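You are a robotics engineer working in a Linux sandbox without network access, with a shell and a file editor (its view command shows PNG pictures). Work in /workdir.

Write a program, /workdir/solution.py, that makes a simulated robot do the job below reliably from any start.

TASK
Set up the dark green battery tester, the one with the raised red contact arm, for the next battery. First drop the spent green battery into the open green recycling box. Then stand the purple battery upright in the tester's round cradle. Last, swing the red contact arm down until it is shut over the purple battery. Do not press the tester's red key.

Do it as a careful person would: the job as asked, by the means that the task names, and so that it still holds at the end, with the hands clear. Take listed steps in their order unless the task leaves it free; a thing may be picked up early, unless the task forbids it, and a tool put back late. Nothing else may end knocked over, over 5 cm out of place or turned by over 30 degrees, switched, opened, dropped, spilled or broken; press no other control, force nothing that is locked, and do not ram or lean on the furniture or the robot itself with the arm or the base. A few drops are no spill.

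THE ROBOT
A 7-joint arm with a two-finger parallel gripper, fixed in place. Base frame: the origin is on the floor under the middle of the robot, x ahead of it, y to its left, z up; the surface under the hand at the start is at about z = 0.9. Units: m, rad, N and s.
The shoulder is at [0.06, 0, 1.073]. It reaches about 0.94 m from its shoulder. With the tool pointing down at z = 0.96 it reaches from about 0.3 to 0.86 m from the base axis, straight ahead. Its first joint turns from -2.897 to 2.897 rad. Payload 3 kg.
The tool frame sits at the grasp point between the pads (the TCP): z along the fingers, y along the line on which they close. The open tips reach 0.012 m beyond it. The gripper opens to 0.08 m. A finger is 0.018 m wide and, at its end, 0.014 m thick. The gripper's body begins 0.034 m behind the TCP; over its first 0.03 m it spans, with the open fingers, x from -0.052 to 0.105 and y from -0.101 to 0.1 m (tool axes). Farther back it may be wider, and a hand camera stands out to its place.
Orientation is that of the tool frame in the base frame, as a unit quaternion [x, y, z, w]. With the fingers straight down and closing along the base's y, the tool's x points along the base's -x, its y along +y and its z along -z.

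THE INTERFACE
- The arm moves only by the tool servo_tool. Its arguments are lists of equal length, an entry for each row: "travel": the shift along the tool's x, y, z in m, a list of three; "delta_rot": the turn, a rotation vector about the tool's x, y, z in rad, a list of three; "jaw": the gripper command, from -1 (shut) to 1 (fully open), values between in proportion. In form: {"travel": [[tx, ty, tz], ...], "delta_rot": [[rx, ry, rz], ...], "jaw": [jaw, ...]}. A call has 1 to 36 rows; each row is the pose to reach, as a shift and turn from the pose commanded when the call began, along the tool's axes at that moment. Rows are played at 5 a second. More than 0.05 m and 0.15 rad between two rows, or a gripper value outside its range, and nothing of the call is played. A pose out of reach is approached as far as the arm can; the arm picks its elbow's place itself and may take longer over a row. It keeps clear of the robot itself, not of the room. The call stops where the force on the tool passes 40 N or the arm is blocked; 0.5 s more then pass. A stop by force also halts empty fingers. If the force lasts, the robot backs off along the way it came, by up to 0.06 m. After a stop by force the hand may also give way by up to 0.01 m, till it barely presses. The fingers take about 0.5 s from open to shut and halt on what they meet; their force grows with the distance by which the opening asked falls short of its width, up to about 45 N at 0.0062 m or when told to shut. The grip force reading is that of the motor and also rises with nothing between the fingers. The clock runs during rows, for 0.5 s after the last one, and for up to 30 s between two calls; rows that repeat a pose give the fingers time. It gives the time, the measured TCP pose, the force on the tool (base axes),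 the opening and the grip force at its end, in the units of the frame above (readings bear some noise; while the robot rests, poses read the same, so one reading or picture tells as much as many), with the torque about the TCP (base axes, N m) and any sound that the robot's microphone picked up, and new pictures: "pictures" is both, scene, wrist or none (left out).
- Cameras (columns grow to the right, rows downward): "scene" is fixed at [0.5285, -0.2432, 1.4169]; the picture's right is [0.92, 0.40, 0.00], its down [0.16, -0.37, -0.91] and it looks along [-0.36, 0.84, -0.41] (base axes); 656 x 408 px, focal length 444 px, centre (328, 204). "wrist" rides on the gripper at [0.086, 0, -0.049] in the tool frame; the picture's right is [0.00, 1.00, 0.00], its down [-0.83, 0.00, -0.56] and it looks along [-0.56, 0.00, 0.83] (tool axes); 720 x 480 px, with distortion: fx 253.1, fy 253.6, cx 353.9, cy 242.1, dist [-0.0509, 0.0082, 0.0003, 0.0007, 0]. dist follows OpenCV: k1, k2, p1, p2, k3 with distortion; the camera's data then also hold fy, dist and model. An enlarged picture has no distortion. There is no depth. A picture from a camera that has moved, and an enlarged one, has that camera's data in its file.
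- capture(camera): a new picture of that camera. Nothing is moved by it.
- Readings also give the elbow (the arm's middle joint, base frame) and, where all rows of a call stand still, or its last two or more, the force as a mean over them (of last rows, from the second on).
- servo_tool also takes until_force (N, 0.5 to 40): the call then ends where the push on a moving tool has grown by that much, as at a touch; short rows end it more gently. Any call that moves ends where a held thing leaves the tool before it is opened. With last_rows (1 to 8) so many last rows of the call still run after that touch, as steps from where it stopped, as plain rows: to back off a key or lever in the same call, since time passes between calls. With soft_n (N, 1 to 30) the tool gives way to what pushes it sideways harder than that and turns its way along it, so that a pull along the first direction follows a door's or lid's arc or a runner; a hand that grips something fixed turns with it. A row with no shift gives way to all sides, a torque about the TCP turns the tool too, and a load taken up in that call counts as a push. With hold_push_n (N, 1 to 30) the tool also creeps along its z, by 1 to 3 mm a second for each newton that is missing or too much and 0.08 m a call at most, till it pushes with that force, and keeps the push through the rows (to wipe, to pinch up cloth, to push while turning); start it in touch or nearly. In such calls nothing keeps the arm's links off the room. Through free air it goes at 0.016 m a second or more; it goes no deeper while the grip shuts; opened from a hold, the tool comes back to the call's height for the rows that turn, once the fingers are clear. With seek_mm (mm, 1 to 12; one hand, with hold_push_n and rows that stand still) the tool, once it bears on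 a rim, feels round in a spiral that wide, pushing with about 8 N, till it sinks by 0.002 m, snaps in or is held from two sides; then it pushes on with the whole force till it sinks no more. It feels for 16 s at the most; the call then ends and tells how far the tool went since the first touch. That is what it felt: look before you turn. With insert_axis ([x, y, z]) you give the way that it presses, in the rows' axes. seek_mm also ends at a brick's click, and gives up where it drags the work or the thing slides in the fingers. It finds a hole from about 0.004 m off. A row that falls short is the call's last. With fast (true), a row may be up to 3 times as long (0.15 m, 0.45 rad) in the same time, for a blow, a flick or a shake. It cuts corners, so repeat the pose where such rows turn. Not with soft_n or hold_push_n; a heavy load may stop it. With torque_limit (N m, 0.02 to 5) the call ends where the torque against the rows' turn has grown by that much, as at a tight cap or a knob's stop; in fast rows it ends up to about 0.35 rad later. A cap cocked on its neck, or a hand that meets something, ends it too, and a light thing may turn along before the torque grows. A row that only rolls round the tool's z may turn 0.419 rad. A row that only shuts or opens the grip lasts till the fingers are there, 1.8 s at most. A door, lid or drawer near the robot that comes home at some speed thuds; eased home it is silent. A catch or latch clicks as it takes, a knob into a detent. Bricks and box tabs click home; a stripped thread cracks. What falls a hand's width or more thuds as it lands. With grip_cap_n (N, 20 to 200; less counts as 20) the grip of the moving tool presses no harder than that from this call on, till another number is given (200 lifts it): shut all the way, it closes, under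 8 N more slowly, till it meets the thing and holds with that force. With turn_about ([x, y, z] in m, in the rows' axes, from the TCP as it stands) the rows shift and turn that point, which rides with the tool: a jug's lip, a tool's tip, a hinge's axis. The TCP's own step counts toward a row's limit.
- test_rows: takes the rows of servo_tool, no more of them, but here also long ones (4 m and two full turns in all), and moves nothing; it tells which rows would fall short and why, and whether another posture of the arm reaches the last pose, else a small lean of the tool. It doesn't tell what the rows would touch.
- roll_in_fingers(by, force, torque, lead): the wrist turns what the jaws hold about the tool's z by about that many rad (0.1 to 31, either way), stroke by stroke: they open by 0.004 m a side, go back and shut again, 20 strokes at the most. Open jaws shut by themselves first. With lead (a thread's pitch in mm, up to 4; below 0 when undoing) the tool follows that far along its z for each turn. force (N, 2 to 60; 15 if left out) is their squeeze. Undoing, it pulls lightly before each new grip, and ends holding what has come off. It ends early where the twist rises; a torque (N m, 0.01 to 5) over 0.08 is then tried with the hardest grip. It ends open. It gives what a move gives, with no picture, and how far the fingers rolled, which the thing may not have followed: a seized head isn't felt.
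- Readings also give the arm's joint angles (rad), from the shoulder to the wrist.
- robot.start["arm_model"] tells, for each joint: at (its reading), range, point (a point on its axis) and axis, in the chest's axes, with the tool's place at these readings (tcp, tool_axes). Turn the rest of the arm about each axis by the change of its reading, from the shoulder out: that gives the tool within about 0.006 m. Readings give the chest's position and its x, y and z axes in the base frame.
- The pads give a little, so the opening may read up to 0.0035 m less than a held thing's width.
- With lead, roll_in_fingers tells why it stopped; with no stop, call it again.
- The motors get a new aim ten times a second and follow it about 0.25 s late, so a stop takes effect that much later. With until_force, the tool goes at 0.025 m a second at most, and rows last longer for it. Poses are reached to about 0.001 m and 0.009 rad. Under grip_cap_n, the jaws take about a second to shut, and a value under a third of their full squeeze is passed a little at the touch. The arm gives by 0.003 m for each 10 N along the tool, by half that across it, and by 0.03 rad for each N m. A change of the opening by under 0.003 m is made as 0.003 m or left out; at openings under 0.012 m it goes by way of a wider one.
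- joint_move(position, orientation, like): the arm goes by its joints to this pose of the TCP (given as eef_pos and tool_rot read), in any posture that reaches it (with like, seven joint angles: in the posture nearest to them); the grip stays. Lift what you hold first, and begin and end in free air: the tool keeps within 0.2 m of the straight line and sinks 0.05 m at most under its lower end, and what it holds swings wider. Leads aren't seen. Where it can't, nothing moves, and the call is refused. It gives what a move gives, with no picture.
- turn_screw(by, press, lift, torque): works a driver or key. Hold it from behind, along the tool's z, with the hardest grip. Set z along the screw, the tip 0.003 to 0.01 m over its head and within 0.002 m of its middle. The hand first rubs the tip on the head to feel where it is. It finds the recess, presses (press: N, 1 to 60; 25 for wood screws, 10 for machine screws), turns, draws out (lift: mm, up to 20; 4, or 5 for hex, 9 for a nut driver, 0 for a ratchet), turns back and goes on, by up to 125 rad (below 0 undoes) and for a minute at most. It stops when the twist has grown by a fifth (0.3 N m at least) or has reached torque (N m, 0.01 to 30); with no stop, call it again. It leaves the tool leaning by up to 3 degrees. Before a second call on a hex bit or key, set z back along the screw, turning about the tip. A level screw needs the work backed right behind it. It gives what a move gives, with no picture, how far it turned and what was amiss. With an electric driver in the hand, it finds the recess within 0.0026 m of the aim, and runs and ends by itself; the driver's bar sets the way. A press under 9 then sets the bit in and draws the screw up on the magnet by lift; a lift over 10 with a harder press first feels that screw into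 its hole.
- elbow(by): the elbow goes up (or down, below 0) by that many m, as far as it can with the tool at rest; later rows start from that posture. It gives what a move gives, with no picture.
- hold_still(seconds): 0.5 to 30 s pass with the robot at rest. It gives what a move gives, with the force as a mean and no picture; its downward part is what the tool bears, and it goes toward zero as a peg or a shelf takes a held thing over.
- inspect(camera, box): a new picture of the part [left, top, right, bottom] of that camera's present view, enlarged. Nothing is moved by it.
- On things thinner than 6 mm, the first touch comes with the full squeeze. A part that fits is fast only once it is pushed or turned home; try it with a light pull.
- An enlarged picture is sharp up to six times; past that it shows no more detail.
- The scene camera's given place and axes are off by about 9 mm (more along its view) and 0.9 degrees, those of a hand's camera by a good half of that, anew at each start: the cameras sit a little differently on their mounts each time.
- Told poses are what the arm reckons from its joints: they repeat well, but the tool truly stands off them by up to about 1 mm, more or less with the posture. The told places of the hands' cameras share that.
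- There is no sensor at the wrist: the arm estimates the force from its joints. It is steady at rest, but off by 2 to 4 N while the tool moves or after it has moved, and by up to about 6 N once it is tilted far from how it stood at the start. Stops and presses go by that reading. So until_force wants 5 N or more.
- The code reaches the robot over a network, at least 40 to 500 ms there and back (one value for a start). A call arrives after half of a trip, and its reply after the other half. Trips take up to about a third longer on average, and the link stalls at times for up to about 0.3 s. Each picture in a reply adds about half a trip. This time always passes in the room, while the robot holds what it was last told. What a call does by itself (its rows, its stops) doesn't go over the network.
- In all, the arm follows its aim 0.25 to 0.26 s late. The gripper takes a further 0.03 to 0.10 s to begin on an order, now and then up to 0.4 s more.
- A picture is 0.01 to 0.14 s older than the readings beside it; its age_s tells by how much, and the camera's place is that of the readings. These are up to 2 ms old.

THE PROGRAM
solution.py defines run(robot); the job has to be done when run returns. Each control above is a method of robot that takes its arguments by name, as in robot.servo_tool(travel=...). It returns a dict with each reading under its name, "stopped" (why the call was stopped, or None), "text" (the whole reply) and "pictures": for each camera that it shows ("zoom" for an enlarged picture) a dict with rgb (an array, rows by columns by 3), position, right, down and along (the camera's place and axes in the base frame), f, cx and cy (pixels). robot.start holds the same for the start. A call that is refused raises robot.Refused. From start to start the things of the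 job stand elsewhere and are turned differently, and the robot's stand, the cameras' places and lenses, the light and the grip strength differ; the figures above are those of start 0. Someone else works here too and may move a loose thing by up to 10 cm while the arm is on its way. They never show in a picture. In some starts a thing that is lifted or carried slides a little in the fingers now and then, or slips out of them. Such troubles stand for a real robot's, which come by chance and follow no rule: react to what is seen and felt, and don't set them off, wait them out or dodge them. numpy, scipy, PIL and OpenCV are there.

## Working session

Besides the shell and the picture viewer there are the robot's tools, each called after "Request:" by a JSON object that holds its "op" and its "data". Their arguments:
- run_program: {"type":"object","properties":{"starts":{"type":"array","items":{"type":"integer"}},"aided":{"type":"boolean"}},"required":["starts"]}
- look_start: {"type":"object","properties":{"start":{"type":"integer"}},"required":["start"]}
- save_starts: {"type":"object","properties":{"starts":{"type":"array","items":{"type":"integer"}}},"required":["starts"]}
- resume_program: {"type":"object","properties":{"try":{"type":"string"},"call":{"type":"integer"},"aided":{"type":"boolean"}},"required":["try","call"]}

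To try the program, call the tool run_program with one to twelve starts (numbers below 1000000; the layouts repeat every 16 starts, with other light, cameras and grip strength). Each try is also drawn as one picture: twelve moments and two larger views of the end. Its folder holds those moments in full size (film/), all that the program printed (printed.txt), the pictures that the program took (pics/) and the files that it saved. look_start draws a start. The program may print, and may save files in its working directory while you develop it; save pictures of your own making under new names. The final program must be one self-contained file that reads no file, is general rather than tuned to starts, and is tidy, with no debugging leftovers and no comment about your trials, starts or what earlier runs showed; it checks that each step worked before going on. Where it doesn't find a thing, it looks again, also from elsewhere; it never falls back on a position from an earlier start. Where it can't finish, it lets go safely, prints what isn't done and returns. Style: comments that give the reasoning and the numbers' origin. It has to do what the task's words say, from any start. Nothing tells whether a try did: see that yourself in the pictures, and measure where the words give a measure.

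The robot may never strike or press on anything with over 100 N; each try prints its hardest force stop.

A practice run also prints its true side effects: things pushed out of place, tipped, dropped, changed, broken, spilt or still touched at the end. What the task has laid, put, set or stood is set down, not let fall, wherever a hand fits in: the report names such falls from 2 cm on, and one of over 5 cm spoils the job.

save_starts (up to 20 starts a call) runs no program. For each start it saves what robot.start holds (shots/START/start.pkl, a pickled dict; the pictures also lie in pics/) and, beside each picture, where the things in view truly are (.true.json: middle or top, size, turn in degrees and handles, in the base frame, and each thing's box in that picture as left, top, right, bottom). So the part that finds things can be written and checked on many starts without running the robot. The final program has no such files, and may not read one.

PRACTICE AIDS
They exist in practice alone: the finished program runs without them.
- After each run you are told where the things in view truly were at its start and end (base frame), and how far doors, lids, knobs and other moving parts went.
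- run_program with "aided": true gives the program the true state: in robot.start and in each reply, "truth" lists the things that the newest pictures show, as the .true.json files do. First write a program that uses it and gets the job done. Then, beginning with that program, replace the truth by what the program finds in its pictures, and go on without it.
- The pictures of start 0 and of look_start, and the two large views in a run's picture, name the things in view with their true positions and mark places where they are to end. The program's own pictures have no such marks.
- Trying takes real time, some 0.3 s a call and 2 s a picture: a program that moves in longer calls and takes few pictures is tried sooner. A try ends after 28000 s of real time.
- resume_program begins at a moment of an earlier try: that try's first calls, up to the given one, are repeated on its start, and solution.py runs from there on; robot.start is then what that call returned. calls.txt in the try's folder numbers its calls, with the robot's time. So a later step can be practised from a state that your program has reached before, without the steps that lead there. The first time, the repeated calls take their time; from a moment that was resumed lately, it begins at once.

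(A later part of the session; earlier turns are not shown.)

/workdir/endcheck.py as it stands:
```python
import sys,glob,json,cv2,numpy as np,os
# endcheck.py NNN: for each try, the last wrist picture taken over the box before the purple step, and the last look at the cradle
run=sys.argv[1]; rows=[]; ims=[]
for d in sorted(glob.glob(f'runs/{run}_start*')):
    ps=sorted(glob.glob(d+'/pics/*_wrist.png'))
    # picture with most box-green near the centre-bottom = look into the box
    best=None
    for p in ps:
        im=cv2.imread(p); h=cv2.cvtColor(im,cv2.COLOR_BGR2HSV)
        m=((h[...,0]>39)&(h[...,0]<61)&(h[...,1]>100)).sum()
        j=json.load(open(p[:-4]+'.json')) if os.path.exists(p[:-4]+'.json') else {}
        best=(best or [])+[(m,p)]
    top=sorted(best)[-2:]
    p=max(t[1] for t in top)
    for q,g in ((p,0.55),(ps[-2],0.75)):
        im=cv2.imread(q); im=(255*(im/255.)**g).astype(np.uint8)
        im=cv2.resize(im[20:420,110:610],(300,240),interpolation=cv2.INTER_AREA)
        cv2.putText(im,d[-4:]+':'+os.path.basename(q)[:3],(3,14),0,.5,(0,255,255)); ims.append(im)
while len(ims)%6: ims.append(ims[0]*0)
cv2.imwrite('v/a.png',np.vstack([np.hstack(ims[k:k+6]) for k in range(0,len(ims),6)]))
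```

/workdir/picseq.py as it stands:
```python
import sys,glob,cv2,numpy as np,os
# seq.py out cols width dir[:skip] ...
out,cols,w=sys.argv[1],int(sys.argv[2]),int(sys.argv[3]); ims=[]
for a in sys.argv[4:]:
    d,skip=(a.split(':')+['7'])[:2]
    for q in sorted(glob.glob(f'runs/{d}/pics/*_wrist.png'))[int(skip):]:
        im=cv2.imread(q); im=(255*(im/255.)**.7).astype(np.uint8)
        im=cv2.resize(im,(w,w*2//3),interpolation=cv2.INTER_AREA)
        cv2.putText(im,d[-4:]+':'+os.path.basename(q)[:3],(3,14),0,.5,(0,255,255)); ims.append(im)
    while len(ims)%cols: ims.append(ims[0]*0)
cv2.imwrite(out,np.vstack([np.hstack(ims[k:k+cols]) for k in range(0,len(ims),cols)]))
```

View /workdir/v/b.png

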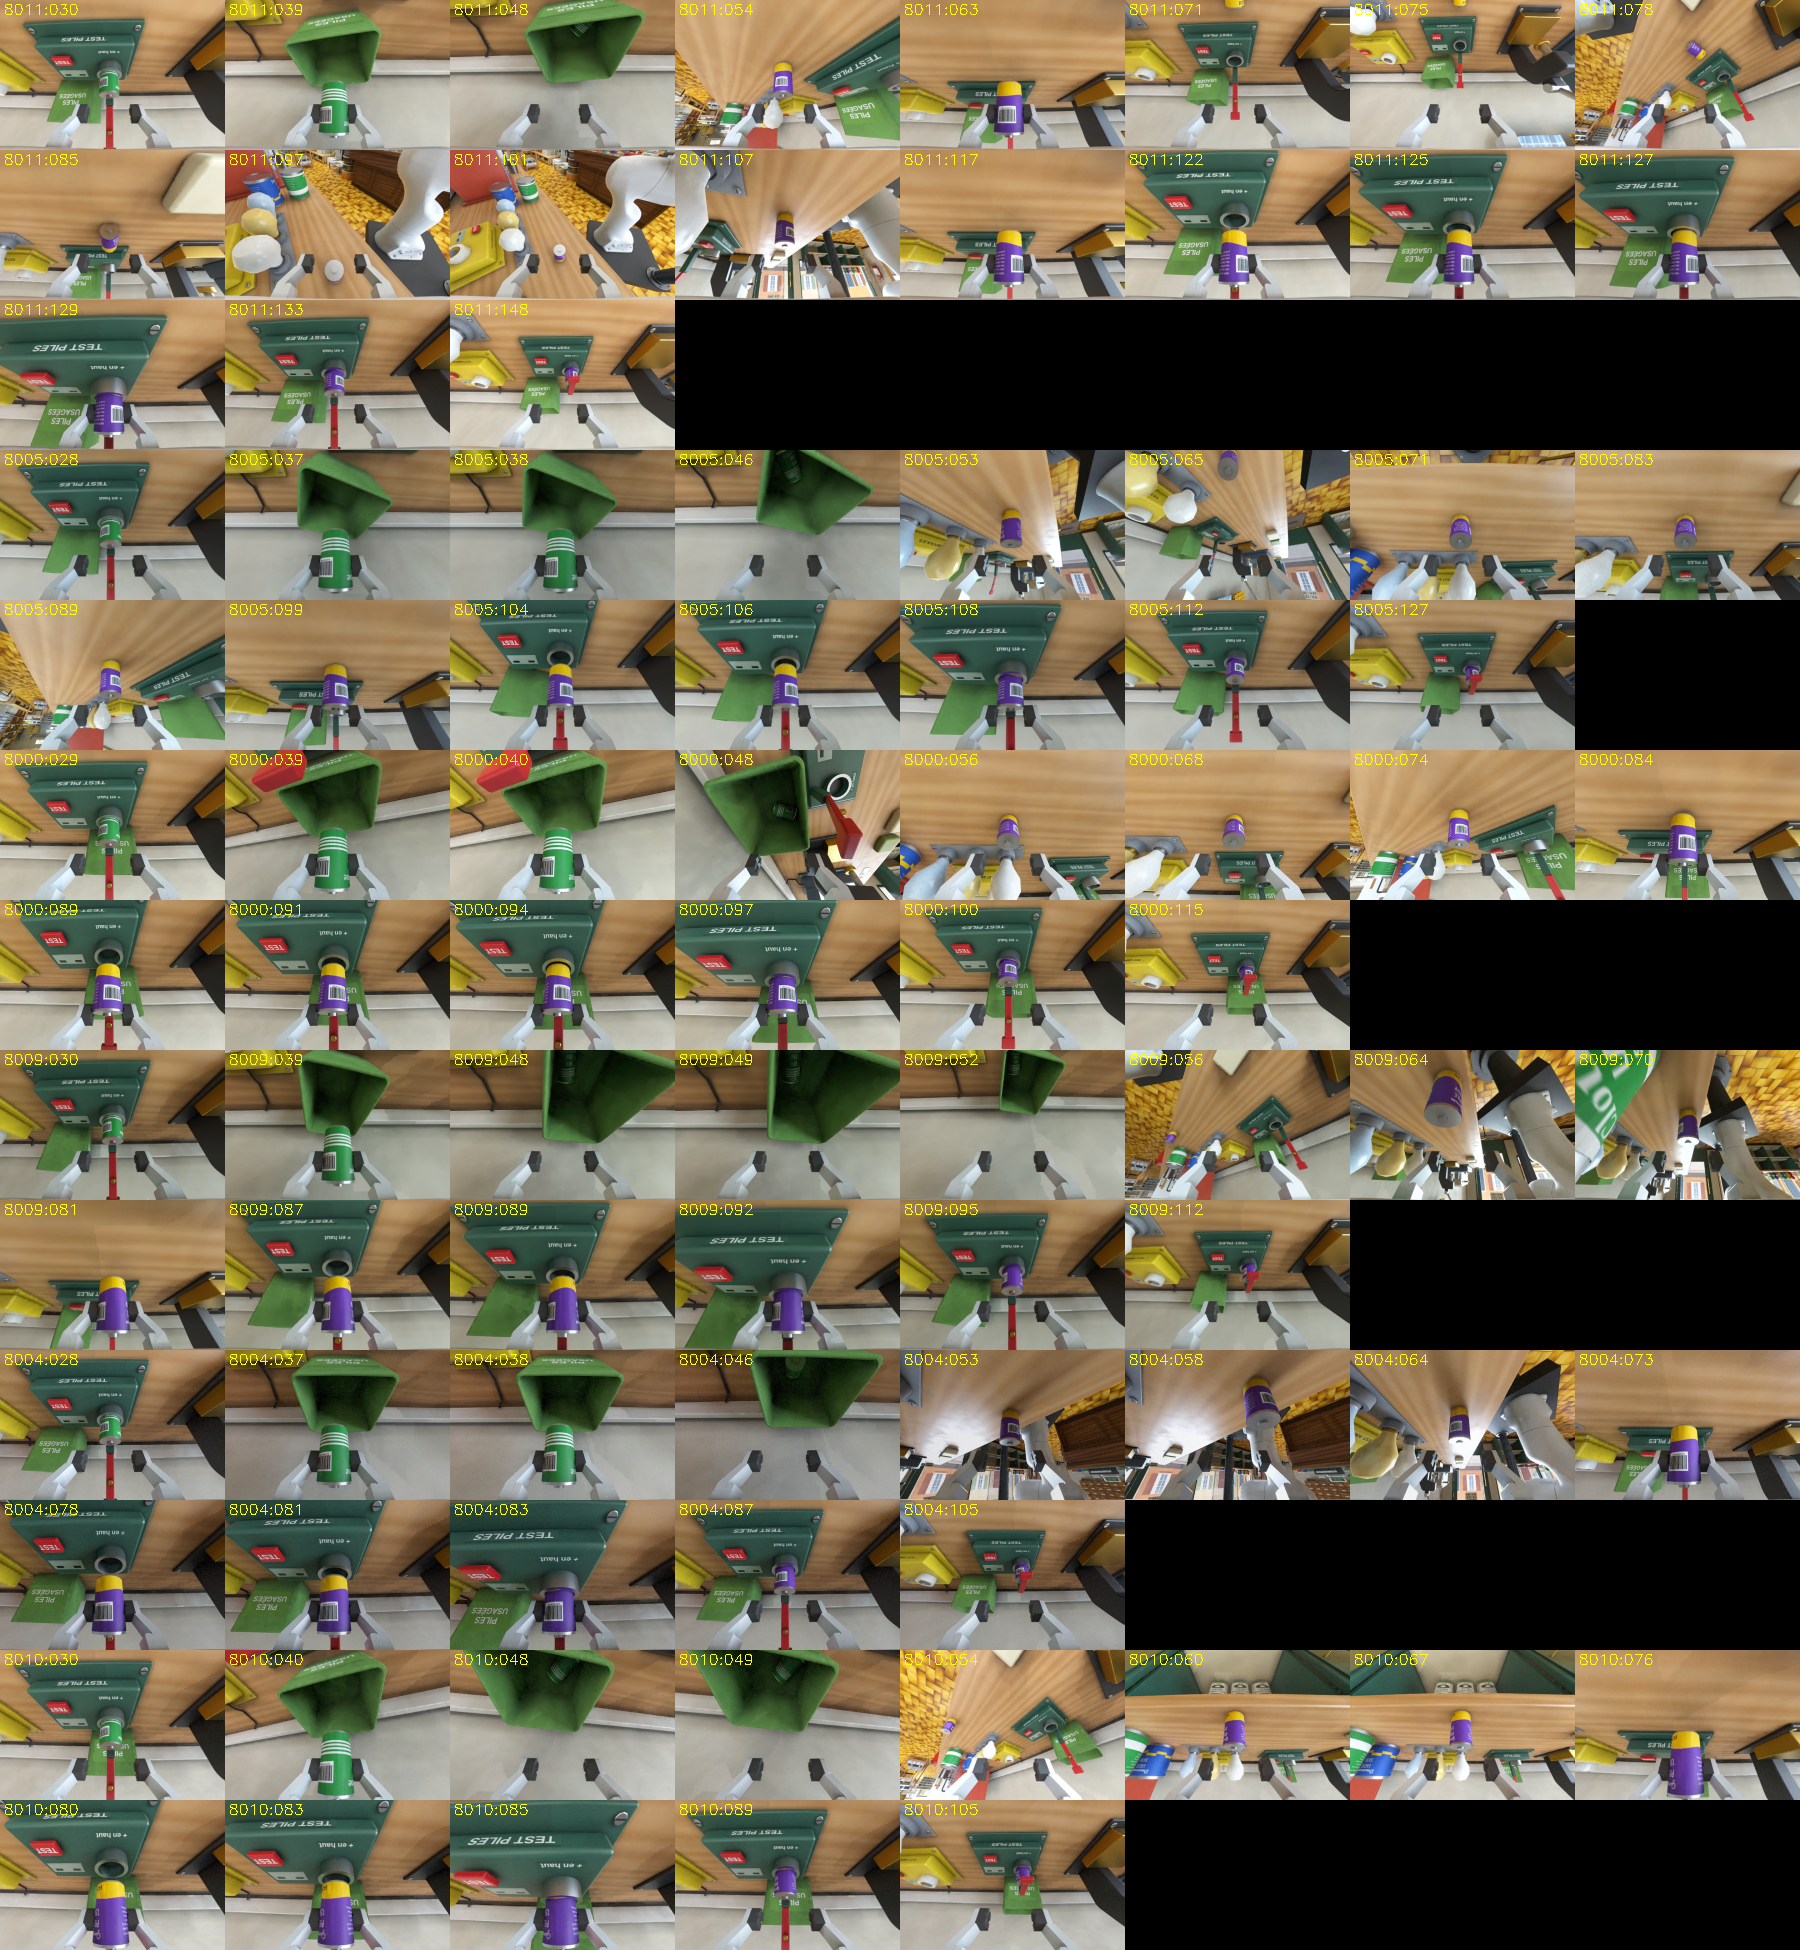

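Request:
{"op": "run_program", "data": {"starts": [8012,8013,8014,8015,8016,8017,8018,8019,8020,8021,8022,8023]}}

```text
start 8012: the program ran to its end; ended at 116 s after 77 calls; force stops 0; side effects: none; picture: runs/084_start8012/film.png
truly, at the start (base frame, m): battery middle [0.303, 0.571, 0.965], turned -135.0 degrees; battery recycling box middle [0.521, 0.556, 0.965], turned 35.0 degrees; battery middle [0.286, 0.439, 0.93], turned -29.0 degrees; battery cradle top [0.303, 0.571, 0.935], turned -45.0 degrees; battery tester contact arm middle [0.342, 0.611, 1.052], turned to 105.0 degrees (shut 0.0, open 105.0); light bulb middle [0.472, 0.26, 0.956], turned -135.0 degrees; light bulb middle [0.416, 0.317, 0.956], turned -135.0 degrees; light bulb middle [0.529, 0.204, 0.956], turned -135.0 degrees; bulb test key middle [0.585, 0.31, 0.957], slid to -0.0 (shut 0.0, open 0.003)
truly, at the end (base frame, m): battery recycling box middle [0.52, 0.555, 0.965], turned 35.0 degrees; battery middle [0.302, 0.571, 0.965], turned -29.0 degrees; battery cradle top [0.303, 0.571, 0.935], turned -45.0 degrees; battery tester contact arm middle [0.298, 0.566, 1.005], turned to 1.4 degrees (shut 0.0, open 105.0); battery test key middle [0.339, 0.495, 0.942], slid to -0.0 (shut 0.0, open 0.003); light bulb middle [0.416, 0.317, 0.956], turned -135.0 degrees; soap press lever middle [0.078, 0.686, 1.217], turned to -0.0 degrees (shut 0.0, open 55.0); light bulb middle [0.472, 0.26, 0.956], turned -135.0 degrees; soap press ram middle [0.105, 0.713, 1.051], slid to 0.0 (shut 0.0, open 0.037); soap bar middle [0.021, 0.513, 0.913], turned -45.0 degrees; soap press punch middle [0.105, 0.713, 1.001], slid to -0.0 (shut 0.0, open 0.01); light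 bulb middle [0.529, 0.204, 0.956], turned -135.0 degrees; bulb test key middle [0.585, 0.31, 0.957], slid to -0.0 (shut 0.0, open 0.003)
truly, parts that move: battery tester contact arm turns from 0 (shut) to 105 (open) degrees: 105 at the start, 1.3 to 105 on the way, 1.4 at the end; bulb test key slides from 0 (shut) to 3 (open) mm: -0 at the start, -0 to -0 on the way, -0 at the end; battery test key slides from 0 (shut) to 3 (open) mm: -0 at the start, -0 to -0 on the way, -0 at the end; soap press lever turns from 0 (shut) to 55 (open) degrees: -0 at the start, -0 to -0 on the way, -0 at the end; soap press ram slides from 0 (shut) to 37 (open) mm: 0 at the start, 0 to 0 on the way, 0 at the end; soap press punch slides from 0 (shut) to 10 (open) mm: -0 at the start, -0 to -0 on the way, -0 at the end
Done.

start 8013: the program ran to its end; ended at 100 s after 85 calls; force stops 0; side effects: none; picture: runs/084_start8013/film.png
truly, at the start (base frame, m): battery middle [0.267, 0.536, 0.965], turned -135.0 degrees; battery recycling box middle [0.481, 0.528, 0.965], turned 34.0 degrees; battery middle [0.128, 0.308, 0.93], turned 2.0 degrees; battery cradle top [0.267, 0.536, 0.935], turned -45.0 degrees; battery tester contact arm middle [0.307, 0.576, 1.052], turned to 105.0 degrees (shut 0.0, open 105.0); soap press lever middle [0.042, 0.65, 1.217], turned to -0.0 degrees (shut 0.0, open 55.0); battery test key middle [0.304, 0.46, 0.942], slid to -0.0 (shut 0.0, open 0.003); soap press ram middle [0.069, 0.677, 1.051], slid to 0.0 (shut 0.0, open 0.037); duster middle [0.207, 0.867, 1.309], its own corners [[0.125, 0.938, 1.238], [0.271, 0.789, 1.242], [0.284, 0.801, 1.24], [0.139, 0.95, 1.242]], 13% lying open; light bulb middle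 [0.38, 0.281, 0.956], turned -135.0 degrees; soap press punch middle [0.069, 0.677, 1.001], slid to -0.0 (shut 0.0, open 0.01)
truly, at the end (base frame, m): battery recycling box middle [0.48, 0.526, 0.965], turned 34.0 degrees; battery middle [0.268, 0.536, 0.965], turned 90.0 degrees; battery cradle top [0.267, 0.536, 0.935], turned -45.0 degrees; battery tester contact arm middle [0.262, 0.531, 1.005], turned to 1.4 degrees (shut 0.0, open 105.0); battery test key middle [0.304, 0.46, 0.942], slid to -0.0 (shut 0.0, open 0.003); light bulb middle [0.38, 0.281, 0.956], turned -135.0 degrees; soap press lever middle [0.042, 0.65, 1.217], turned to -0.0 degrees (shut 0.0, open 55.0); light bulb middle [0.437, 0.225, 0.956], turned -135.0 degrees; soap press ram middle [0.069, 0.677, 1.051], slid to 0.0 (shut 0.0, open 0.037); soap bar middle [-0.016, 0.479, 0.913], turned -45.0 degrees; soap press punch middle [0.069, 0.677, 1.001], slid to -0.0 (shut 0.0, open 0.01); light bulb middle [0.494, 0.168, 0.956], turned -135.0 degrees; bulb test key middle [0.55, 0.274, 0.957], slid to -0.0 (shut 0.0, open 0.003)
truly, parts that move: battery tester contact arm turns from 0 (shut) to 105 (open) degrees: 105 at the start, 1.3 to 105 on the way, 1.4 at the end; soap press lever turns from 0 (shut) to 55 (open) degrees: -0 at the start, -0 to -0 on the way, -0 at the end; battery test key slides from 0 (shut) to 3 (open) mm: -0 at the start, -0 to -0 on the way, -0 at the end; soap press ram slides from 0 (shut) to 37 (open) mm: 0 at the start, 0 to 0 on the way, 0 at the end; soap press punch slides from 0 (shut) to 10 (open) mm: -0 at the start, -0 to -0 on the way, -0 at the end; bulb test key slides from 0 (shut) to 3 (open) mm: -0 at the start, -0 to -0 on the way,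 -0 at the end
Done.

start 8014: the program ran to its end; ended at 118 s after 85 calls; force stops 0; side effects: none; picture: runs/084_start8014/film.png
truly, at the start (base frame, m): battery middle [0.232, 0.571, 0.965], turned -135.0 degrees; battery recycling box middle [0.388, 0.616, 0.965], turned -56.0 degrees; battery middle [0.173, 0.427, 0.93], turned -34.0 degrees; battery cradle top [0.232, 0.571, 0.935], turned -45.0 degrees; battery tester contact arm middle [0.271, 0.611, 1.052], turned to 105.0 degrees (shut 0.0, open 105.0); light bulb middle [0.345, 0.317, 0.956], turned -135.0 degrees; light bulb middle [0.402, 0.26, 0.956], turned -135.0 degrees; battery test key middle [0.269, 0.495, 0.942], slid to -0.0 (shut 0.0, open 0.003); soap press lever middle [0.007, 0.686, 1.217], turned to -0.0 degrees (shut 0.0, open 55.0)
truly, at the end (base frame, m): battery recycling box middle [0.388, 0.616, 0.965], turned -56.0 degrees; battery middle [0.233, 0.572, 0.965], turned -33.0 degrees; battery cradle top [0.232, 0.571, 0.935], turned -45.0 degrees; battery tester contact arm middle [0.227, 0.566, 1.006], turned to 2.7 degrees (shut 0.0, open 105.0); battery test key middle [0.269, 0.495, 0.942], slid to -0.0 (shut 0.0, open 0.003); light bulb middle [0.345, 0.317, 0.956], turned -135.0 degrees; soap press lever middle [0.007, 0.686, 1.217], turned to -0.0 degrees (shut 0.0, open 55.0); light bulb middle [0.402, 0.26, 0.956], turned -135.0 degrees; soap bar middle [-0.022, 0.486, 0.913], turned -45.0 degrees; soap press ram middle [0.034, 0.713, 1.051], slid to 0.0 (shut 0.0, open 0.037); soap press punch middle [0.034, 0.713, 1.001], slid to -0.0 (shut 0.0, open 0.01); light bulb middle [0.458, 0.204, 0.956], turned -135.0 degrees; bulb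 test key middle [0.515, 0.31, 0.957], slid to -0.0 (shut 0.0, open 0.003); soap bar middle [-0.1, 0.564, 0.913], turned -45.0 degrees
truly, parts that move: battery tester contact arm turns from 0 (shut) to 105 (open) degrees: 105 at the start, 2.2 to 105 on the way, 2.7 at the end; battery test key slides from 0 (shut) to 3 (open) mm: -0 at the start, -0 to -0 on the way, -0 at the end; soap press lever turns from 0 (shut) to 55 (open) degrees: -0 at the start, -0 to -0 on the way, -0 at the end; soap press ram slides from 0 (shut) to 37 (open) mm: 0 at the start, 0 to 0 on the way, 0 at the end; soap press punch slides from 0 (shut) to 10 (open) mm: -0 at the start, -0 to -0 on the way, -0 at the end; bulb test key slides from 0 (shut) to 3 (open) mm: -0 at the start, -0 to -0 on the way, -0 at the end
Done.

start 8015: the program ran to its end; ended at 166 s after 128 calls; force stops 0; side effects: none; picture: runs/084_start8015/film.png
truly, at the start (base frame, m): battery middle [0.267, 0.536, 0.965], turned -135.0 degrees; battery recycling box middle [0.434, 0.588, 0.965], turned -45.0 degrees; battery middle [0.338, 0.198, 0.93], turned -161.0 degrees; battery cradle top [0.267, 0.536, 0.935], turned -45.0 degrees; battery tester contact arm middle [0.307, 0.576, 1.052], turned to 105.0 degrees (shut 0.0, open 105.0); light bulb middle [0.437, 0.225, 0.956], turned -135.0 degrees; light bulb middle [0.494, 0.168, 0.956], turned -135.0 degrees; light bulb middle [0.38, 0.281, 0.956], turned -135.0 degrees; bulb test key middle [0.55, 0.274, 0.957], slid to -0.0 (shut 0.0, open 0.003); paint tin middle [0.593, 0.069, 0.956], turned -45.0 degrees
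truly, at the end (base frame, m): battery recycling box middle [0.434, 0.588, 0.965], turned -45.0 degrees; battery middle [0.268, 0.537, 0.965], turned -122.0 degrees; battery cradle top [0.267, 0.536, 0.935], turned -45.0 degrees; battery tester contact arm middle [0.262, 0.531, 1.005], turned to 1.4 degrees (shut 0.0, open 105.0); battery test key middle [0.304, 0.46, 0.942], slid to -0.0 (shut 0.0, open 0.003); light bulb middle [0.38, 0.281, 0.956], turned -135.0 degrees; soap press lever middle [0.042, 0.65, 1.217], turned to -0.0 degrees (shut 0.0, open 55.0); light bulb middle [0.437, 0.225, 0.956], turned -135.0 degrees; soap press ram middle [0.069, 0.677, 1.051], slid to 0.0 (shut 0.0, open 0.037); soap bar middle [-0.008, 0.472, 0.913], turned -45.0 degrees; soap press punch middle [0.069, 0.677, 1.001], slid to -0.0 (shut 0.0, open 0.01); light bulb middle [0.494, 0.168, 0.956], turned -135.0 degrees; bulb test key middle [0.55, 0.274, 0.957], slid to -0.0 (shut 0.0, open 0.003)
truly, parts that move: battery tester contact arm turns from 0 (shut) to 105 (open) degrees: 105 at the start, 1.3 to 105 on the way, 1.4 at the end; bulb test key slides from 0 (shut) to 3 (open) mm: -0 at the start, -0 to -0 on the way, -0 at the end; battery test key slides from 0 (shut) to 3 (open) mm: -0 at the start, -0 to -0 on the way, -0 at the end; soap press lever turns from 0 (shut) to 55 (open) degrees: -0 at the start, -0 to -0 on the way, -0 at the end; soap press ram slides from 0 (shut) to 37 (open) mm: 0 at the start, 0 to 0 on the way, 0 at the end; soap press punch slides from 0 (shut) to 10 (open) mm: -0 at the start, -0 to -0 on the way, -0 at the end
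Done.

start 8016: the program ran to its end; ended at 145 s after 96 calls; force stops 0; side effects: none; picture: runs/084_start8016/film.png
truly, at the start (base frame, m): battery middle [0.267, 0.536, 0.965], turned -135.0 degrees; battery recycling box middle [0.361, 0.636, 0.965], turned -47.0 degrees; battery middle [0.307, 0.218, 0.93], turned 119.0 degrees; battery cradle top [0.267, 0.536, 0.935], turned -45.0 degrees; battery tester contact arm middle [0.307, 0.576, 1.052], turned to 105.0 degrees (shut 0.0, open 105.0); light bulb middle [0.437, 0.225, 0.956], turned -135.0 degrees; light bulb middle [0.494, 0.168, 0.956], turned -135.0 degrees; light bulb middle [0.38, 0.281, 0.956], turned -135.0 degrees; bulb test key middle [0.55, 0.274, 0.957], slid to -0.0 (shut 0.0, open 0.003); paint tin middle [0.593, 0.069, 0.956], turned -45.0 degrees; paint tin middle [0.508, -0.016, 0.956], turned -45.0 degrees; battery test key middle [0.304, 0.46, 0.942], slid to -0.0 (shut 0.0, open 0.003)
truly, at the end (base frame, m): battery recycling box middle [0.357, 0.635, 0.965], turned -47.0 degrees; battery middle [0.266, 0.537, 0.965], turned 166.0 degrees; battery cradle top [0.267, 0.536, 0.935], turned -45.0 degrees; battery tester contact arm middle [0.262, 0.531, 1.005], turned to 1.4 degrees (shut 0.0, open 105.0); battery test key middle [0.304, 0.46, 0.942], slid to -0.0 (shut 0.0, open 0.003); light bulb middle [0.38, 0.281, 0.956], turned -135.0 degrees; soap press lever middle [0.042, 0.65, 1.217], turned to -0.0 degrees (shut 0.0, open 55.0); light bulb middle [0.437, 0.225, 0.956], turned -135.0 degrees; soap press ram middle [0.069, 0.677, 1.051], slid to 0.0 (shut 0.0, open 0.037); soap bar middle [-0.013, 0.477, 0.913], turned -45.0 degrees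; soap press punch middle [0.069, 0.677, 1.001], slid to -0.0 (shut 0.0, open 0.01); light bulb middle [0.494, 0.168, 0.956], turned -135.0 degrees; bulb test key middle [0.55, 0.274, 0.957], slid to -0.0 (shut 0.0, open 0.003)
truly, parts that move: battery tester contact arm turns from 0 (shut) to 105 (open) degrees: 105 at the start, 1.3 to 105 on the way, 1.4 at the end; bulb test key slides from 0 (shut) to 3 (open) mm: -0 at the start, -0 to -0 on the way, -0 at the end; battery test key slides from 0 (shut) to 3 (open) mm: -0 at the start, -0 to -0 on the way, -0 at the end; soap press lever turns from 0 (shut) to 55 (open) degrees: -0 at the start, -0 to -0 on the way, -0 at the end; soap press ram slides from 0 (shut) to 37 (open) mm: 0 at the start, 0 to 0 on the way, 0 at the end; soap press punch slides from 0 (shut) to 10 (open) mm: -0 at the start, -0 to -0 on the way, -0 at the end
Done.

start 8017: the program ran to its end; ended at 114 s after 78 calls; force stops 0; side effects: none; picture: runs/084_start8017/film.png
truly, at the start (base frame, m): battery middle [0.267, 0.536, 0.965], turned -135.0 degrees; battery recycling box middle [0.486, 0.536, 0.965], turned -45.0 degrees; battery middle [0.228, 0.312, 0.93], turned -177.0 degrees; battery cradle top [0.267, 0.536, 0.935], turned -45.0 degrees; battery tester contact arm middle [0.307, 0.576, 1.052], turned to 105.0 degrees (shut 0.0, open 105.0); soap press lever middle [0.042, 0.65, 1.217], turned to -0.0 degrees (shut 0.0, open 55.0); soap bar middle [-0.033, 0.497, 0.913], turned -45.0 degrees; soap bar middle [0.045, 0.419, 0.913], turned -45.0 degrees; soap press ram middle [0.069, 0.677, 1.051], slid to 0.0 (shut 0.0, open 0.037); soap press punch middle [0.069, 0.677, 1.001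], slid to -0.0 (shut 0.0, open 0.01)
truly, at the end (base frame, m): battery recycling box middle [0.485, 0.534, 0.965], turned -45.0 degrees; battery middle [0.267, 0.536, 0.965], turned -102.0 degrees; battery cradle top [0.267, 0.536, 0.935], turned -45.0 degrees; battery tester contact arm middle [0.262, 0.531, 1.005], turned to 1.4 degrees (shut 0.0, open 105.0); battery test key middle [0.304, 0.46, 0.942], slid to -0.0 (shut 0.0, open 0.003); light bulb middle [0.38, 0.281, 0.956], turned -135.0 degrees; soap press lever middle [0.042, 0.65, 1.217], turned to -0.0 degrees (shut 0.0, open 55.0); soap bar middle [0.045, 0.419, 0.913], turned -45.0 degrees; light bulb middle [0.437, 0.225, 0.956], turned -135.0 degrees; soap press ram middle [0.069, 0.677, 1.051], slid to 0.0 (shut 0.0, open 0.037); soap press punch middle [0.069, 0.677, 1.001], slid to -0.0 (shut 0.0, open 0.01); soap bar middle [-0.033, 0.497, 0.913], turned -45.0 degrees; light bulb middle [0.494, 0.168, 0.956], turned -135.0 degrees; bulb test key middle [0.55, 0.274, 0.957], slid to -0.0 (shut 0.0, open 0.003)
truly, parts that move: battery tester contact arm turns from 0 (shut) to 105 (open) degrees: 105 at the start, 1.3 to 105 on the way, 1.4 at the end; soap press lever turns from 0 (shut) to 55 (open) degrees: -0 at the start, -0 to -0 on the way, -0 at the end; soap press ram slides from 0 (shut) to 37 (open) mm: 0 at the start, 0 to 0 on the way, 0 at the end; soap press punch slides from 0 (shut) to 10 (open) mm: -0 at the start, -0 to -0 on the way, -0 at the end; battery test key slides from 0 (shut) to 3 (open) mm: -0 at the start, -0 to -0 on the way, -0 at the end; bulb test key slides from 0 (shut) to 3 (open) mm: -0 at the start, -0 to -0 on the way, -0 at the end
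Done.

start 8018: the program ran to its end; ended at 229 s after 157 calls; force stops 0; side effects: none; picture: runs/084_start8018/film.png
truly, at the start (base frame, m): battery middle [0.267, 0.536, 0.965], turned -135.0 degrees; battery recycling box middle [0.46, 0.563, 0.965], turned -45.0 degrees; battery middle [0.264, 0.198, 0.93], turned -60.0 degrees; battery cradle top [0.267, 0.536, 0.935], turned -45.0 degrees; battery tester contact arm middle [0.307, 0.576, 1.052], turned to 105.0 degrees (shut 0.0, open 105.0); light bulb middle [0.38, 0.281, 0.956], turned -135.0 degrees; light bulb middle [0.437, 0.225, 0.956], turned -135.0 degrees; light bulb middle [0.494, 0.168, 0.956], turned -135.0 degrees; bulb test key middle [0.55, 0.274, 0.957], slid to -0.0 (shut 0.0, open 0.003); soap cube middle [0.535, 0.405, 1.533], turned -47.0 degrees; soap cube middle [0.467, 0.475, 1.533], turned -48.0 degrees; soap cube middle [0.607, 0.339, 1.533], turned -48.0 degrees; battery test key middle [0.304, 0.46, 0.942], slid to -0.0 (shut 0.0, open 0.003); soap cube middle [0.676, 0.268, 1.533], turned -44.0 degrees; paint tin middle [0.593, 0.069, 0.956], turned -45.0 degrees; wax pot middle [0.363, 0.594, 1.545], turned -49.0 degrees
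truly, at the end (base frame, m): battery recycling box middle [0.458, 0.561, 0.965], turned -45.0 degrees; battery middle [0.267, 0.536, 0.965], turned 11.0 degrees; battery cradle top [0.267, 0.536, 0.935], turned -45.0 degrees; battery tester contact arm middle [0.262, 0.531, 1.005], turned to 1.4 degrees (shut 0.0, open 105.0); battery test key middle [0.304, 0.46, 0.942], slid to -0.0 (shut 0.0, open 0.003); light bulb middle [0.38, 0.281, 0.956], turned -135.0 degrees; soap press lever middle [0.042, 0.65, 1.217], turned to -0.0 degrees (shut 0.0, open 55.0); light bulb middle [0.437, 0.225, 0.956], turned -135.0 degrees; soap bar middle [0.018, 0.446, 0.913], turned -45.0 degrees; soap press ram middle [0.069, 0.677, 1.051], slid to 0.0 (shut 0.0, open 0.037); soap press punch middle [0.069, 0.677, 1.001], slid to -0.0 (shut 0.0, open 0.01); soap cube middle [0.467, 0.475, 1.533], turned -48.0 degrees; wax pot middle [0.363, 0.594, 1.545], turned -49.0 degrees; light bulb middle [0.494, 0.168, 0.956], turned -135.0 degrees; bulb test key middle [0.55, 0.274, 0.957], slid to -0.0 (shut 0.0, open 0.003); soap bar middle [-0.06, 0.524, 0.913], turned -45.0 degrees
truly, parts that move: battery tester contact arm turns from 0 (shut) to 105 (open) degrees: 105 at the start, 1.3 to 105 on the way, 1.4 at the end; bulb test key slides from 0 (shut) to 3 (open) mm: -0 at the start, -0 to -0 on the way, -0 at the end; battery test key slides from 0 (shut) to 3 (open) mm: -0 at the start, -0 to -0 on the way, -0 at the end; soap press lever turns from 0 (shut) to 55 (open) degrees: -0 at the start, -0 to -0 on the way, -0 at the end; soap press ram slides from 0 (shut) to 37 (open) mm: 0 at the start, 0 to 0 on the way, 0 at the end; soap press punch slides from 0 (shut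) to 10 (open) mm: -0 at the start, -0 to -0 on the way, -0 at the end
Done.

start 8019: the program ran to its end; ended at 104 s after 81 calls; force stops 0; side effects: none; picture: runs/084_start8019/film.png
truly, at the start (base frame, m): battery middle [0.303, 0.571, 0.965], turned -135.0 degrees; battery recycling box middle [0.494, 0.599, 0.965], turned -45.0 degrees; battery middle [0.11, 0.332, 0.93], turned -135.0 degrees; battery cradle top [0.303, 0.571, 0.935], turned -45.0 degrees; battery tester contact arm middle [0.342, 0.611, 1.052], turned to 105.0 degrees (shut 0.0, open 105.0); soap press lever middle [0.078, 0.686, 1.217], turned to -0.0 degrees (shut 0.0, open 55.0); light bulb middle [0.416, 0.317, 0.956], turned -135.0 degrees; battery test key middle [0.339, 0.495, 0.942], slid to -0.0 (shut 0.0, open 0.003); soap bar middle [0.052, 0.482, 0.913], turned -45.0 degrees; light bulb middle [0.472, 0.26, 0.956], turned -135.0 degrees
truly, at the end (base frame, m): battery recycling box middle [0.493, 0.597, 0.965], turned -45.0 degrees; battery middle [0.304, 0.572, 0.965], turned -75.0 degrees; battery cradle top [0.303, 0.571, 0.935], turned -45.0 degrees; battery tester contact arm middle [0.298, 0.566, 1.005], turned to 1.4 degrees (shut 0.0, open 105.0); battery test key middle [0.339, 0.495, 0.942], slid to -0.0 (shut 0.0, open 0.003); light bulb middle [0.416, 0.317, 0.956], turned -135.0 degrees; soap press lever middle [0.078, 0.686, 1.217], turned to -0.0 degrees (shut 0.0, open 55.0); light bulb middle [0.472, 0.26, 0.956], turned -135.0 degrees; soap bar middle [0.052, 0.482, 0.913], turned -45.0 degrees; soap press ram middle [0.105, 0.713, 1.051], slid to 0.0 (shut 0.0, open 0.037); soap press punch middle [0.105, 0.713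, 1.001], slid to -0.0 (shut 0.0, open 0.01); light bulb middle [0.529, 0.204, 0.956], turned -135.0 degrees; bulb test key middle [0.585, 0.31, 0.957], slid to -0.0 (shut 0.0, open 0.003); soap bar middle [-0.026, 0.56, 0.913], turned -45.0 degrees
truly, parts that move: battery tester contact arm turns from 0 (shut) to 105 (open) degrees: 105 at the start, 1.3 to 105 on the way, 1.4 at the end; soap press lever turns from 0 (shut) to 55 (open) degrees: -0 at the start, -0 to -0 on the way, -0 at the end; battery test key slides from 0 (shut) to 3 (open) mm: -0 at the start, -0 to -0 on the way, -0 at the end; soap press ram slides from 0 (shut) to 37 (open) mm: 0 at the start, 0 to 0 on the way, 0 at the end; soap press punch slides from 0 (shut) to 10 (open) mm: -0 at the start, -0 to -0 on the way, -0 at the end; bulb test key slides from 0 (shut) to 3 (open) mm: -0 at the start, -0 to -0 on the way, -0 at the end
Done.

start 8020: the program ran to its end; ended at 160 s after 123 calls; force stops 0; side effects: none; picture: runs/084_start8020/film.png
truly, at the start (base frame, m): battery middle [0.267, 0.536, 0.965], turned -135.0 degrees; battery recycling box middle [0.492, 0.53, 0.965], turned -45.0 degrees; battery middle [0.303, 0.129, 0.93], turned -66.0 degrees; battery cradle top [0.267, 0.536, 0.935], turned -45.0 degrees; battery tester contact arm middle [0.307, 0.576, 1.052], turned to 105.0 degrees (shut 0.0, open 105.0); soap cube middle [0.607, 0.339, 1.533], turned -48.0 degrees; soap cube middle [0.676, 0.268, 1.533], turned -44.0 degrees; soap cube middle [0.535, 0.405, 1.533], turned -47.0 degrees; light bulb middle [0.494, 0.168, 0.956], turned -135.0 degrees; light bulb middle [0.437, 0.225, 0.956], turned -135.0 degrees; bulb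 test key middle [0.55, 0.274, 0.957], slid to -0.0 (shut 0.0, open 0.003); soap cube middle [0.467, 0.475, 1.533], turned -48.0 degrees; light bulb middle [0.38, 0.281, 0.956], turned -135.0 degrees; paint tin middle [0.593, 0.069, 0.956], turned -45.0 degrees; paint tin middle [0.508, -0.016, 0.956], turned -45.0 degrees
truly, at the end (base frame, m): battery recycling box middle [0.492, 0.53, 0.965], turned -45.0 degrees; battery middle [0.268, 0.537, 0.965], turned 152.0 degrees; battery cradle top [0.267, 0.536, 0.935], turned -45.0 degrees; battery tester contact arm middle [0.262, 0.531, 1.005], turned to 1.4 degrees (shut 0.0, open 105.0); battery test key middle [0.304, 0.46, 0.942], slid to -0.0 (shut 0.0, open 0.003); light bulb middle [0.38, 0.281, 0.956], turned -135.0 degrees; soap press lever middle [0.042, 0.65, 1.217], turned to -0.0 degrees (shut 0.0, open 55.0); soap bar middle [0.05, 0.414, 0.913], turned -45.0 degrees; light bulb middle [0.437, 0.225, 0.956], turned -135.0 degrees; soap press ram middle [0.069, 0.677, 1.051], slid to 0.0 (shut 0.0, open 0.037); soap press punch middle [0.069, 0.677, 1.001], slid to -0.0 (shut 0.0, open 0.01); soap bar middle [-0.028, 0.491, 0.913], turned -45.0 degrees; soap cube middle [0.467, 0.475, 1.533], turned -48.0 degrees; wax pot middle [0.363, 0.594, 1.545], turned -49.0 degrees; light bulb middle [0.494, 0.168, 0.956], turned -135.0 degrees; bulb test key middle [0.55, 0.274, 0.957], slid to -0.0 (shut 0.0, open 0.003)
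truly, parts that move: battery tester contact arm turns from 0 (shut) to 105 (open) degrees: 105 at the start, 1.3 to 105 on the way, 1.4 at the end; bulb test key slides from 0 (shut) to 3 (open) mm: -0 at the start, -0 to -0 on the way, -0 at the end; battery test key slides from 0 (shut) to 3 (open) mm: -0 at the start, -0 to -0 on the way, -0 at the end; soap press lever turns from 0 (shut) to 55 (open) degrees: -0 at the start, -0 to -0 on the way, -0 at the end; soap press ram slides from 0 (shut) to 37 (open) mm: 0 at the start, 0 to 0 on the way, 0 at the end; soap press punch slides from 0 (shut) to 10 (open) mm: -0 at the start, -0 to -0 on the way, -0 at the end
Done.

start 8021: the program ran to its end; ended at 121 s after 95 calls; force stops 0; side effects: none; picture: runs/084_start8021/film.png
truly, at the start (base frame, m): battery middle [0.618, 0.14, 0.965], turned -180.0 degrees; battery recycling box middle [0.764, 0.029, 0.965], turned 70.0 degrees; battery middle [0.373, -0.18, 0.93], turned 34.0 degrees; battery cradle top [0.618, 0.14, 0.935], turned -90.0 degrees; battery tester contact arm middle [0.674, 0.14, 1.052], turned to 105.0 degrees (shut 0.0, open 105.0); light bulb middle [0.518, -0.12, 0.956], turned 180.0 degrees; battery test key middle [0.59, 0.06, 0.942], slid to -0.0 (shut 0.0, open 0.003); light bulb middle [0.518, -0.2, 0.956], turned 180.0 degrees; soap press lever middle [0.54, 0.38, 1.217], turned to -0.0 degrees (shut 0.0, open 55.0); bulb test key middle [0.633, -0.245, 0.957], slid to -0.0 (shut 0.0, open 0.003); light bulb middle [0.518, -0.28, 0.956], turned 180.0 degrees
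truly, at the end (base frame, m): battery recycling box middle [0.762, 0.029, 0.965], turned 69.0 degrees; battery middle [0.618, 0.141, 0.965], turned -25.0 degrees; battery cradle top [0.618, 0.14, 0.935], turned -90.0 degrees; battery tester contact arm middle [0.611, 0.14, 1.005], turned to 1.4 degrees (shut 0.0, open 105.0); battery test key middle [0.59, 0.06, 0.942], slid to -0.0 (shut 0.0, open 0.003); light bulb middle [0.518, -0.12, 0.956], turned 180.0 degrees; soap press lever middle [0.54, 0.38, 1.217], turned to -0.0 degrees (shut 0.0, open 55.0); light bulb middle [0.518, -0.2, 0.956], turned 180.0 degrees; soap press ram middle [0.578, 0.38, 1.051], slid to 0.0 (shut 0.0, open 0.037); soap bar middle [0.378, 0.272, 0.913], turned -90.0 degrees; soap press punch middle [0.578, 0.38, 1.001], slid to -0.0 (shut 0.0, open 0.01); light bulb middle [0.518, -0.28, 0.956], turned 180.0 degrees; bulb test key middle [0.633, -0.245, 0.957], slid to -0.0 (shut 0.0, open 0.003)
truly, parts that move: battery tester contact arm turns from 0 (shut) to 105 (open) degrees: 105 at the start, 1.3 to 105 on the way, 1.4 at the end; battery test key slides from 0 (shut) to 3 (open) mm: -0 at the start, -0 to -0 on the way, -0 at the end; soap press lever turns from 0 (shut) to 55 (open) degrees: -0 at the start, -0 to -0 on the way, -0 at the end; bulb test key slides from 0 (shut) to 3 (open) mm: -0 at the start, -0 to -0 on the way, -0 at the end; soap press ram slides from 0 (shut) to 37 (open) mm: 0 at the start, 0 to 0 on the way, 0 at the end; soap press punch slides from 0 (shut) to 10 (open) mm: -0 at the start, -0 to -0 on the way, -0 at the end
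Done.

start 8022: the program ran to its end; ended at 91 s after 78 calls; force stops 0; side effects: none; picture: runs/084_start8022/film.png
truly, at the start (base frame, m): battery middle [0.267, 0.536, 0.965], turned -135.0 degrees; battery recycling box middle [0.44, 0.57, 0.965], turned -129.0 degrees; battery middle [0.311, 0.303, 0.93], turned -145.0 degrees; battery cradle top [0.267, 0.536, 0.935], turned -45.0 degrees; battery tester contact arm middle [0.307, 0.576, 1.052], turned to 105.0 degrees (shut 0.0, open 105.0); soap press lever middle [0.042, 0.65, 1.217], turned to -0.0 degrees (shut 0.0, open 55.0); soap bar middle [-0.012, 0.476, 0.913], turned -45.0 degrees; soap press ram middle [0.069, 0.677, 1.051], slid to 0.0 (shut 0.0, open 0.037); soap bar middle [-0.09, 0.554, 0.913], turned -45.0 degrees; soap press punch middle [0.069, 0.677, 1.001], slid to -0.0 (shut 0.0, open 0.01)
truly, at the end (base frame, m): battery recycling box middle [0.44, 0.568, 0.965], turned -130.0 degrees; battery middle [0.268, 0.536, 0.965], turned -86.0 degrees; battery cradle top [0.267, 0.536, 0.935], turned -45.0 degrees; battery tester contact arm middle [0.262, 0.531, 1.005], turned to 1.4 degrees (shut 0.0, open 105.0); battery test key middle [0.304, 0.46, 0.942], slid to -0.0 (shut 0.0, open 0.003); light bulb middle [0.38, 0.281, 0.956], turned -135.0 degrees; soap press lever middle [0.042, 0.65, 1.217], turned to -0.0 degrees (shut 0.0, open 55.0); light bulb middle [0.437, 0.225, 0.956], turned -135.0 degrees; soap press ram middle [0.069, 0.677, 1.051], slid to 0.0 (shut 0.0, open 0.037); soap bar middle [-0.012, 0.476, 0.913], turned -45.0 degrees; soap press punch middle [0.069, 0.677, 1.001], slid to -0.0 (shut 0.0, open 0.01); light bulb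 middle [0.494, 0.168, 0.956], turned -135.0 degrees; bulb test key middle [0.55, 0.274, 0.957], slid to -0.0 (shut 0.0, open 0.003)
truly, parts that move: battery tester contact arm turns from 0 (shut) to 105 (open) degrees: 105 at the start, 1.3 to 105 on the way, 1.4 at the end; soap press lever turns from 0 (shut) to 55 (open) degrees: -0 at the start, -0 to -0 on the way, -0 at the end; soap press ram slides from 0 (shut) to 37 (open) mm: 0 at the start, 0 to 0 on the way, 0 at the end; soap press punch slides from 0 (shut) to 10 (open) mm: -0 at the start, -0 to -0 on the way, -0 at the end; battery test key slides from 0 (shut) to 3 (open) mm: -0 at the start, -0 to -0 on the way, -0 at the end; bulb test key slides from 0 (shut) to 3 (open) mm: -0 at the start, -0 to -0 on the way, -0 at the end
Done.

start 8023: the program ran to its end; ended at 93 s after 82 calls; force stops 0; side effects: none; picture: runs/084_start8023/film.png
truly, at the start (base frame, m): battery middle [0.267, 0.536, 0.965], turned -135.0 degrees; battery recycling box middle [0.486, 0.517, 0.965], turned 105.0 degrees; battery middle [0.217, 0.286, 0.93], turned 131.0 degrees; battery cradle top [0.267, 0.536, 0.935], turned -45.0 degrees; battery tester contact arm middle [0.307, 0.576, 1.052], turned to 105.0 degrees (shut 0.0, open 105.0); soap cube middle [0.467, 0.475, 1.533], turned -48.0 degrees; soap press lever middle [0.042, 0.65, 1.217], turned to -0.0 degrees (shut 0.0, open 55.0); soap cube middle [0.535, 0.405, 1.533], turned -47.0 degrees; battery test key middle [0.304, 0.46, 0.942], slid to -0.0 (shut 0.0, open 0.003); soap press ram middle [0.069, 0.677, 1.051], slid to 0.0 (shut 0.0, open 0.037); duster middle [0.207, 0.867, 1.309], its own corners [[0.125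, 0.938, 1.238], [0.271, 0.789, 1.242], [0.284, 0.801, 1.24], [0.139, 0.95, 1.242]], 13% lying open; light bulb middle [0.38, 0.281, 0.956], turned -135.0 degrees; soap cube middle [0.607, 0.339, 1.533], turned -48.0 degrees; soap press punch middle [0.069, 0.677, 1.001], slid to -0.0 (shut 0.0, open 0.01)
truly, at the end (base frame, m): battery recycling box middle [0.485, 0.515, 0.965], turned 105.0 degrees; battery middle [0.266, 0.536, 0.965], turned -139.0 degrees; battery cradle top [0.267, 0.536, 0.935], turned -45.0 degrees; battery tester contact arm middle [0.262, 0.531, 1.005], turned to 1.4 degrees (shut 0.0, open 105.0); battery test key middle [0.304, 0.46, 0.942], slid to -0.0 (shut 0.0, open 0.003); light bulb middle [0.38, 0.281, 0.956], turned -135.0 degrees; soap press lever middle [0.042, 0.65, 1.217], turned to -0.0 degrees (shut 0.0, open 55.0); light bulb middle [0.437, 0.225, 0.956], turned -135.0 degrees; soap press ram middle [0.069, 0.677, 1.051], slid to 0.0 (shut 0.0, open 0.037); soap bar middle [0.011, 0.453, 0.913], turned -45.0 degrees; soap press punch middle [0.069, 0.677, 1.001], slid to -0.0 (shut 0.0, open 0.01); light bulb middle [0.494, 0.168, 0.956], turned -135.0 degrees; bulb test key middle [0.55, 0.274, 0.957], slid to -0.0 (shut 0.0, open 0.003); soap bar middle [-0.067, 0.531, 0.913], turned -45.0 degrees
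truly, parts that move: battery tester contact arm turns from 0 (shut) to 105 (open) degrees: 105 at the start, 1.3 to 105 on the way, 1.4 at the end; soap press lever turns from 0 (shut) to 55 (open) degrees: -0 at the start, -0 to -0 on the way, -0 at the end; battery test key slides from 0 (shut) to 3 (open) mm: -0 at the start, -0 to -0 on the way, -0 at the end; soap press ram slides from 0 (shut) to 37 (open) mm: 0 at the start, 0 to 0 on the way, 0 at the end; soap press punch slides from 0 (shut) to 10 (open) mm: -0 at the start, -0 to -0 on the way, -0 at the end; bulb test key slides from 0 (shut) to 3 (open) mm: -0 at the start, -0 to -0 on the way, -0 at the end
Done.
```

```bash
cd /workdir && python3 endcheck.py 084 && python3 picseq.py v/b.png 8 225 084_start8015:8 084_start8018:8 084_start8020:8 084_start8016:8 084_start8021:8 && cmp solution.py solution_v075.py && cmp solution.py runs/084_start8023/solution.py && echo same && grep -nE "open\(|pickle|truth|imwrite|start [0-9]|trial|debug" solution.py; sed -n 1,32p solution.py
```

```text
same
970:        # Where even the best is tight, bend the first few by trial and error.
"""Set up the dark green battery tester for the next battery.

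The spent green battery goes into the recycling box, the purple one is stood in the cradle, and
the contact arm is swung down on it. Each step ends with a look at what it did, and is taken up
again from what is seen if a battery slid, fell or was moved. Should one fall where the box keeps
the hand from it, the box is slid aside, and slid back at the end.

The cameras give no depth, so things are found by fitting models of their known size to the
pictures. The tester is found first. It sets the bench frame, in which all later poses are given:
the origin lies under the cradle's middle, u points to the tester's back, v to its left, z up.
Units are m, rad and N.
"""

import cv2
import numpy as np
from scipy import ndimage
from scipy.optimize import least_squares
from scipy.spatial.transform import Rotation

# Hue from and to (degrees), least saturation and least value (of 255). Taken from the things'
# own pixels and widened, as light, shade and the cameras' colour casts vary.
COLOURS = {
    "red": (342, 373, 0.45, 30),
    "dark green": (115, 205, 0.18, 6),
    "box green": (78, 122, 0.40, 6),
    "purple": (245, 305, 0.32, 20),
    "yellow": (32, 60, 0.74, 35),
    "wood": (18, 42, 0.42, 12),
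}
UP = np.array([0.0, 0.0, 1.0])
```

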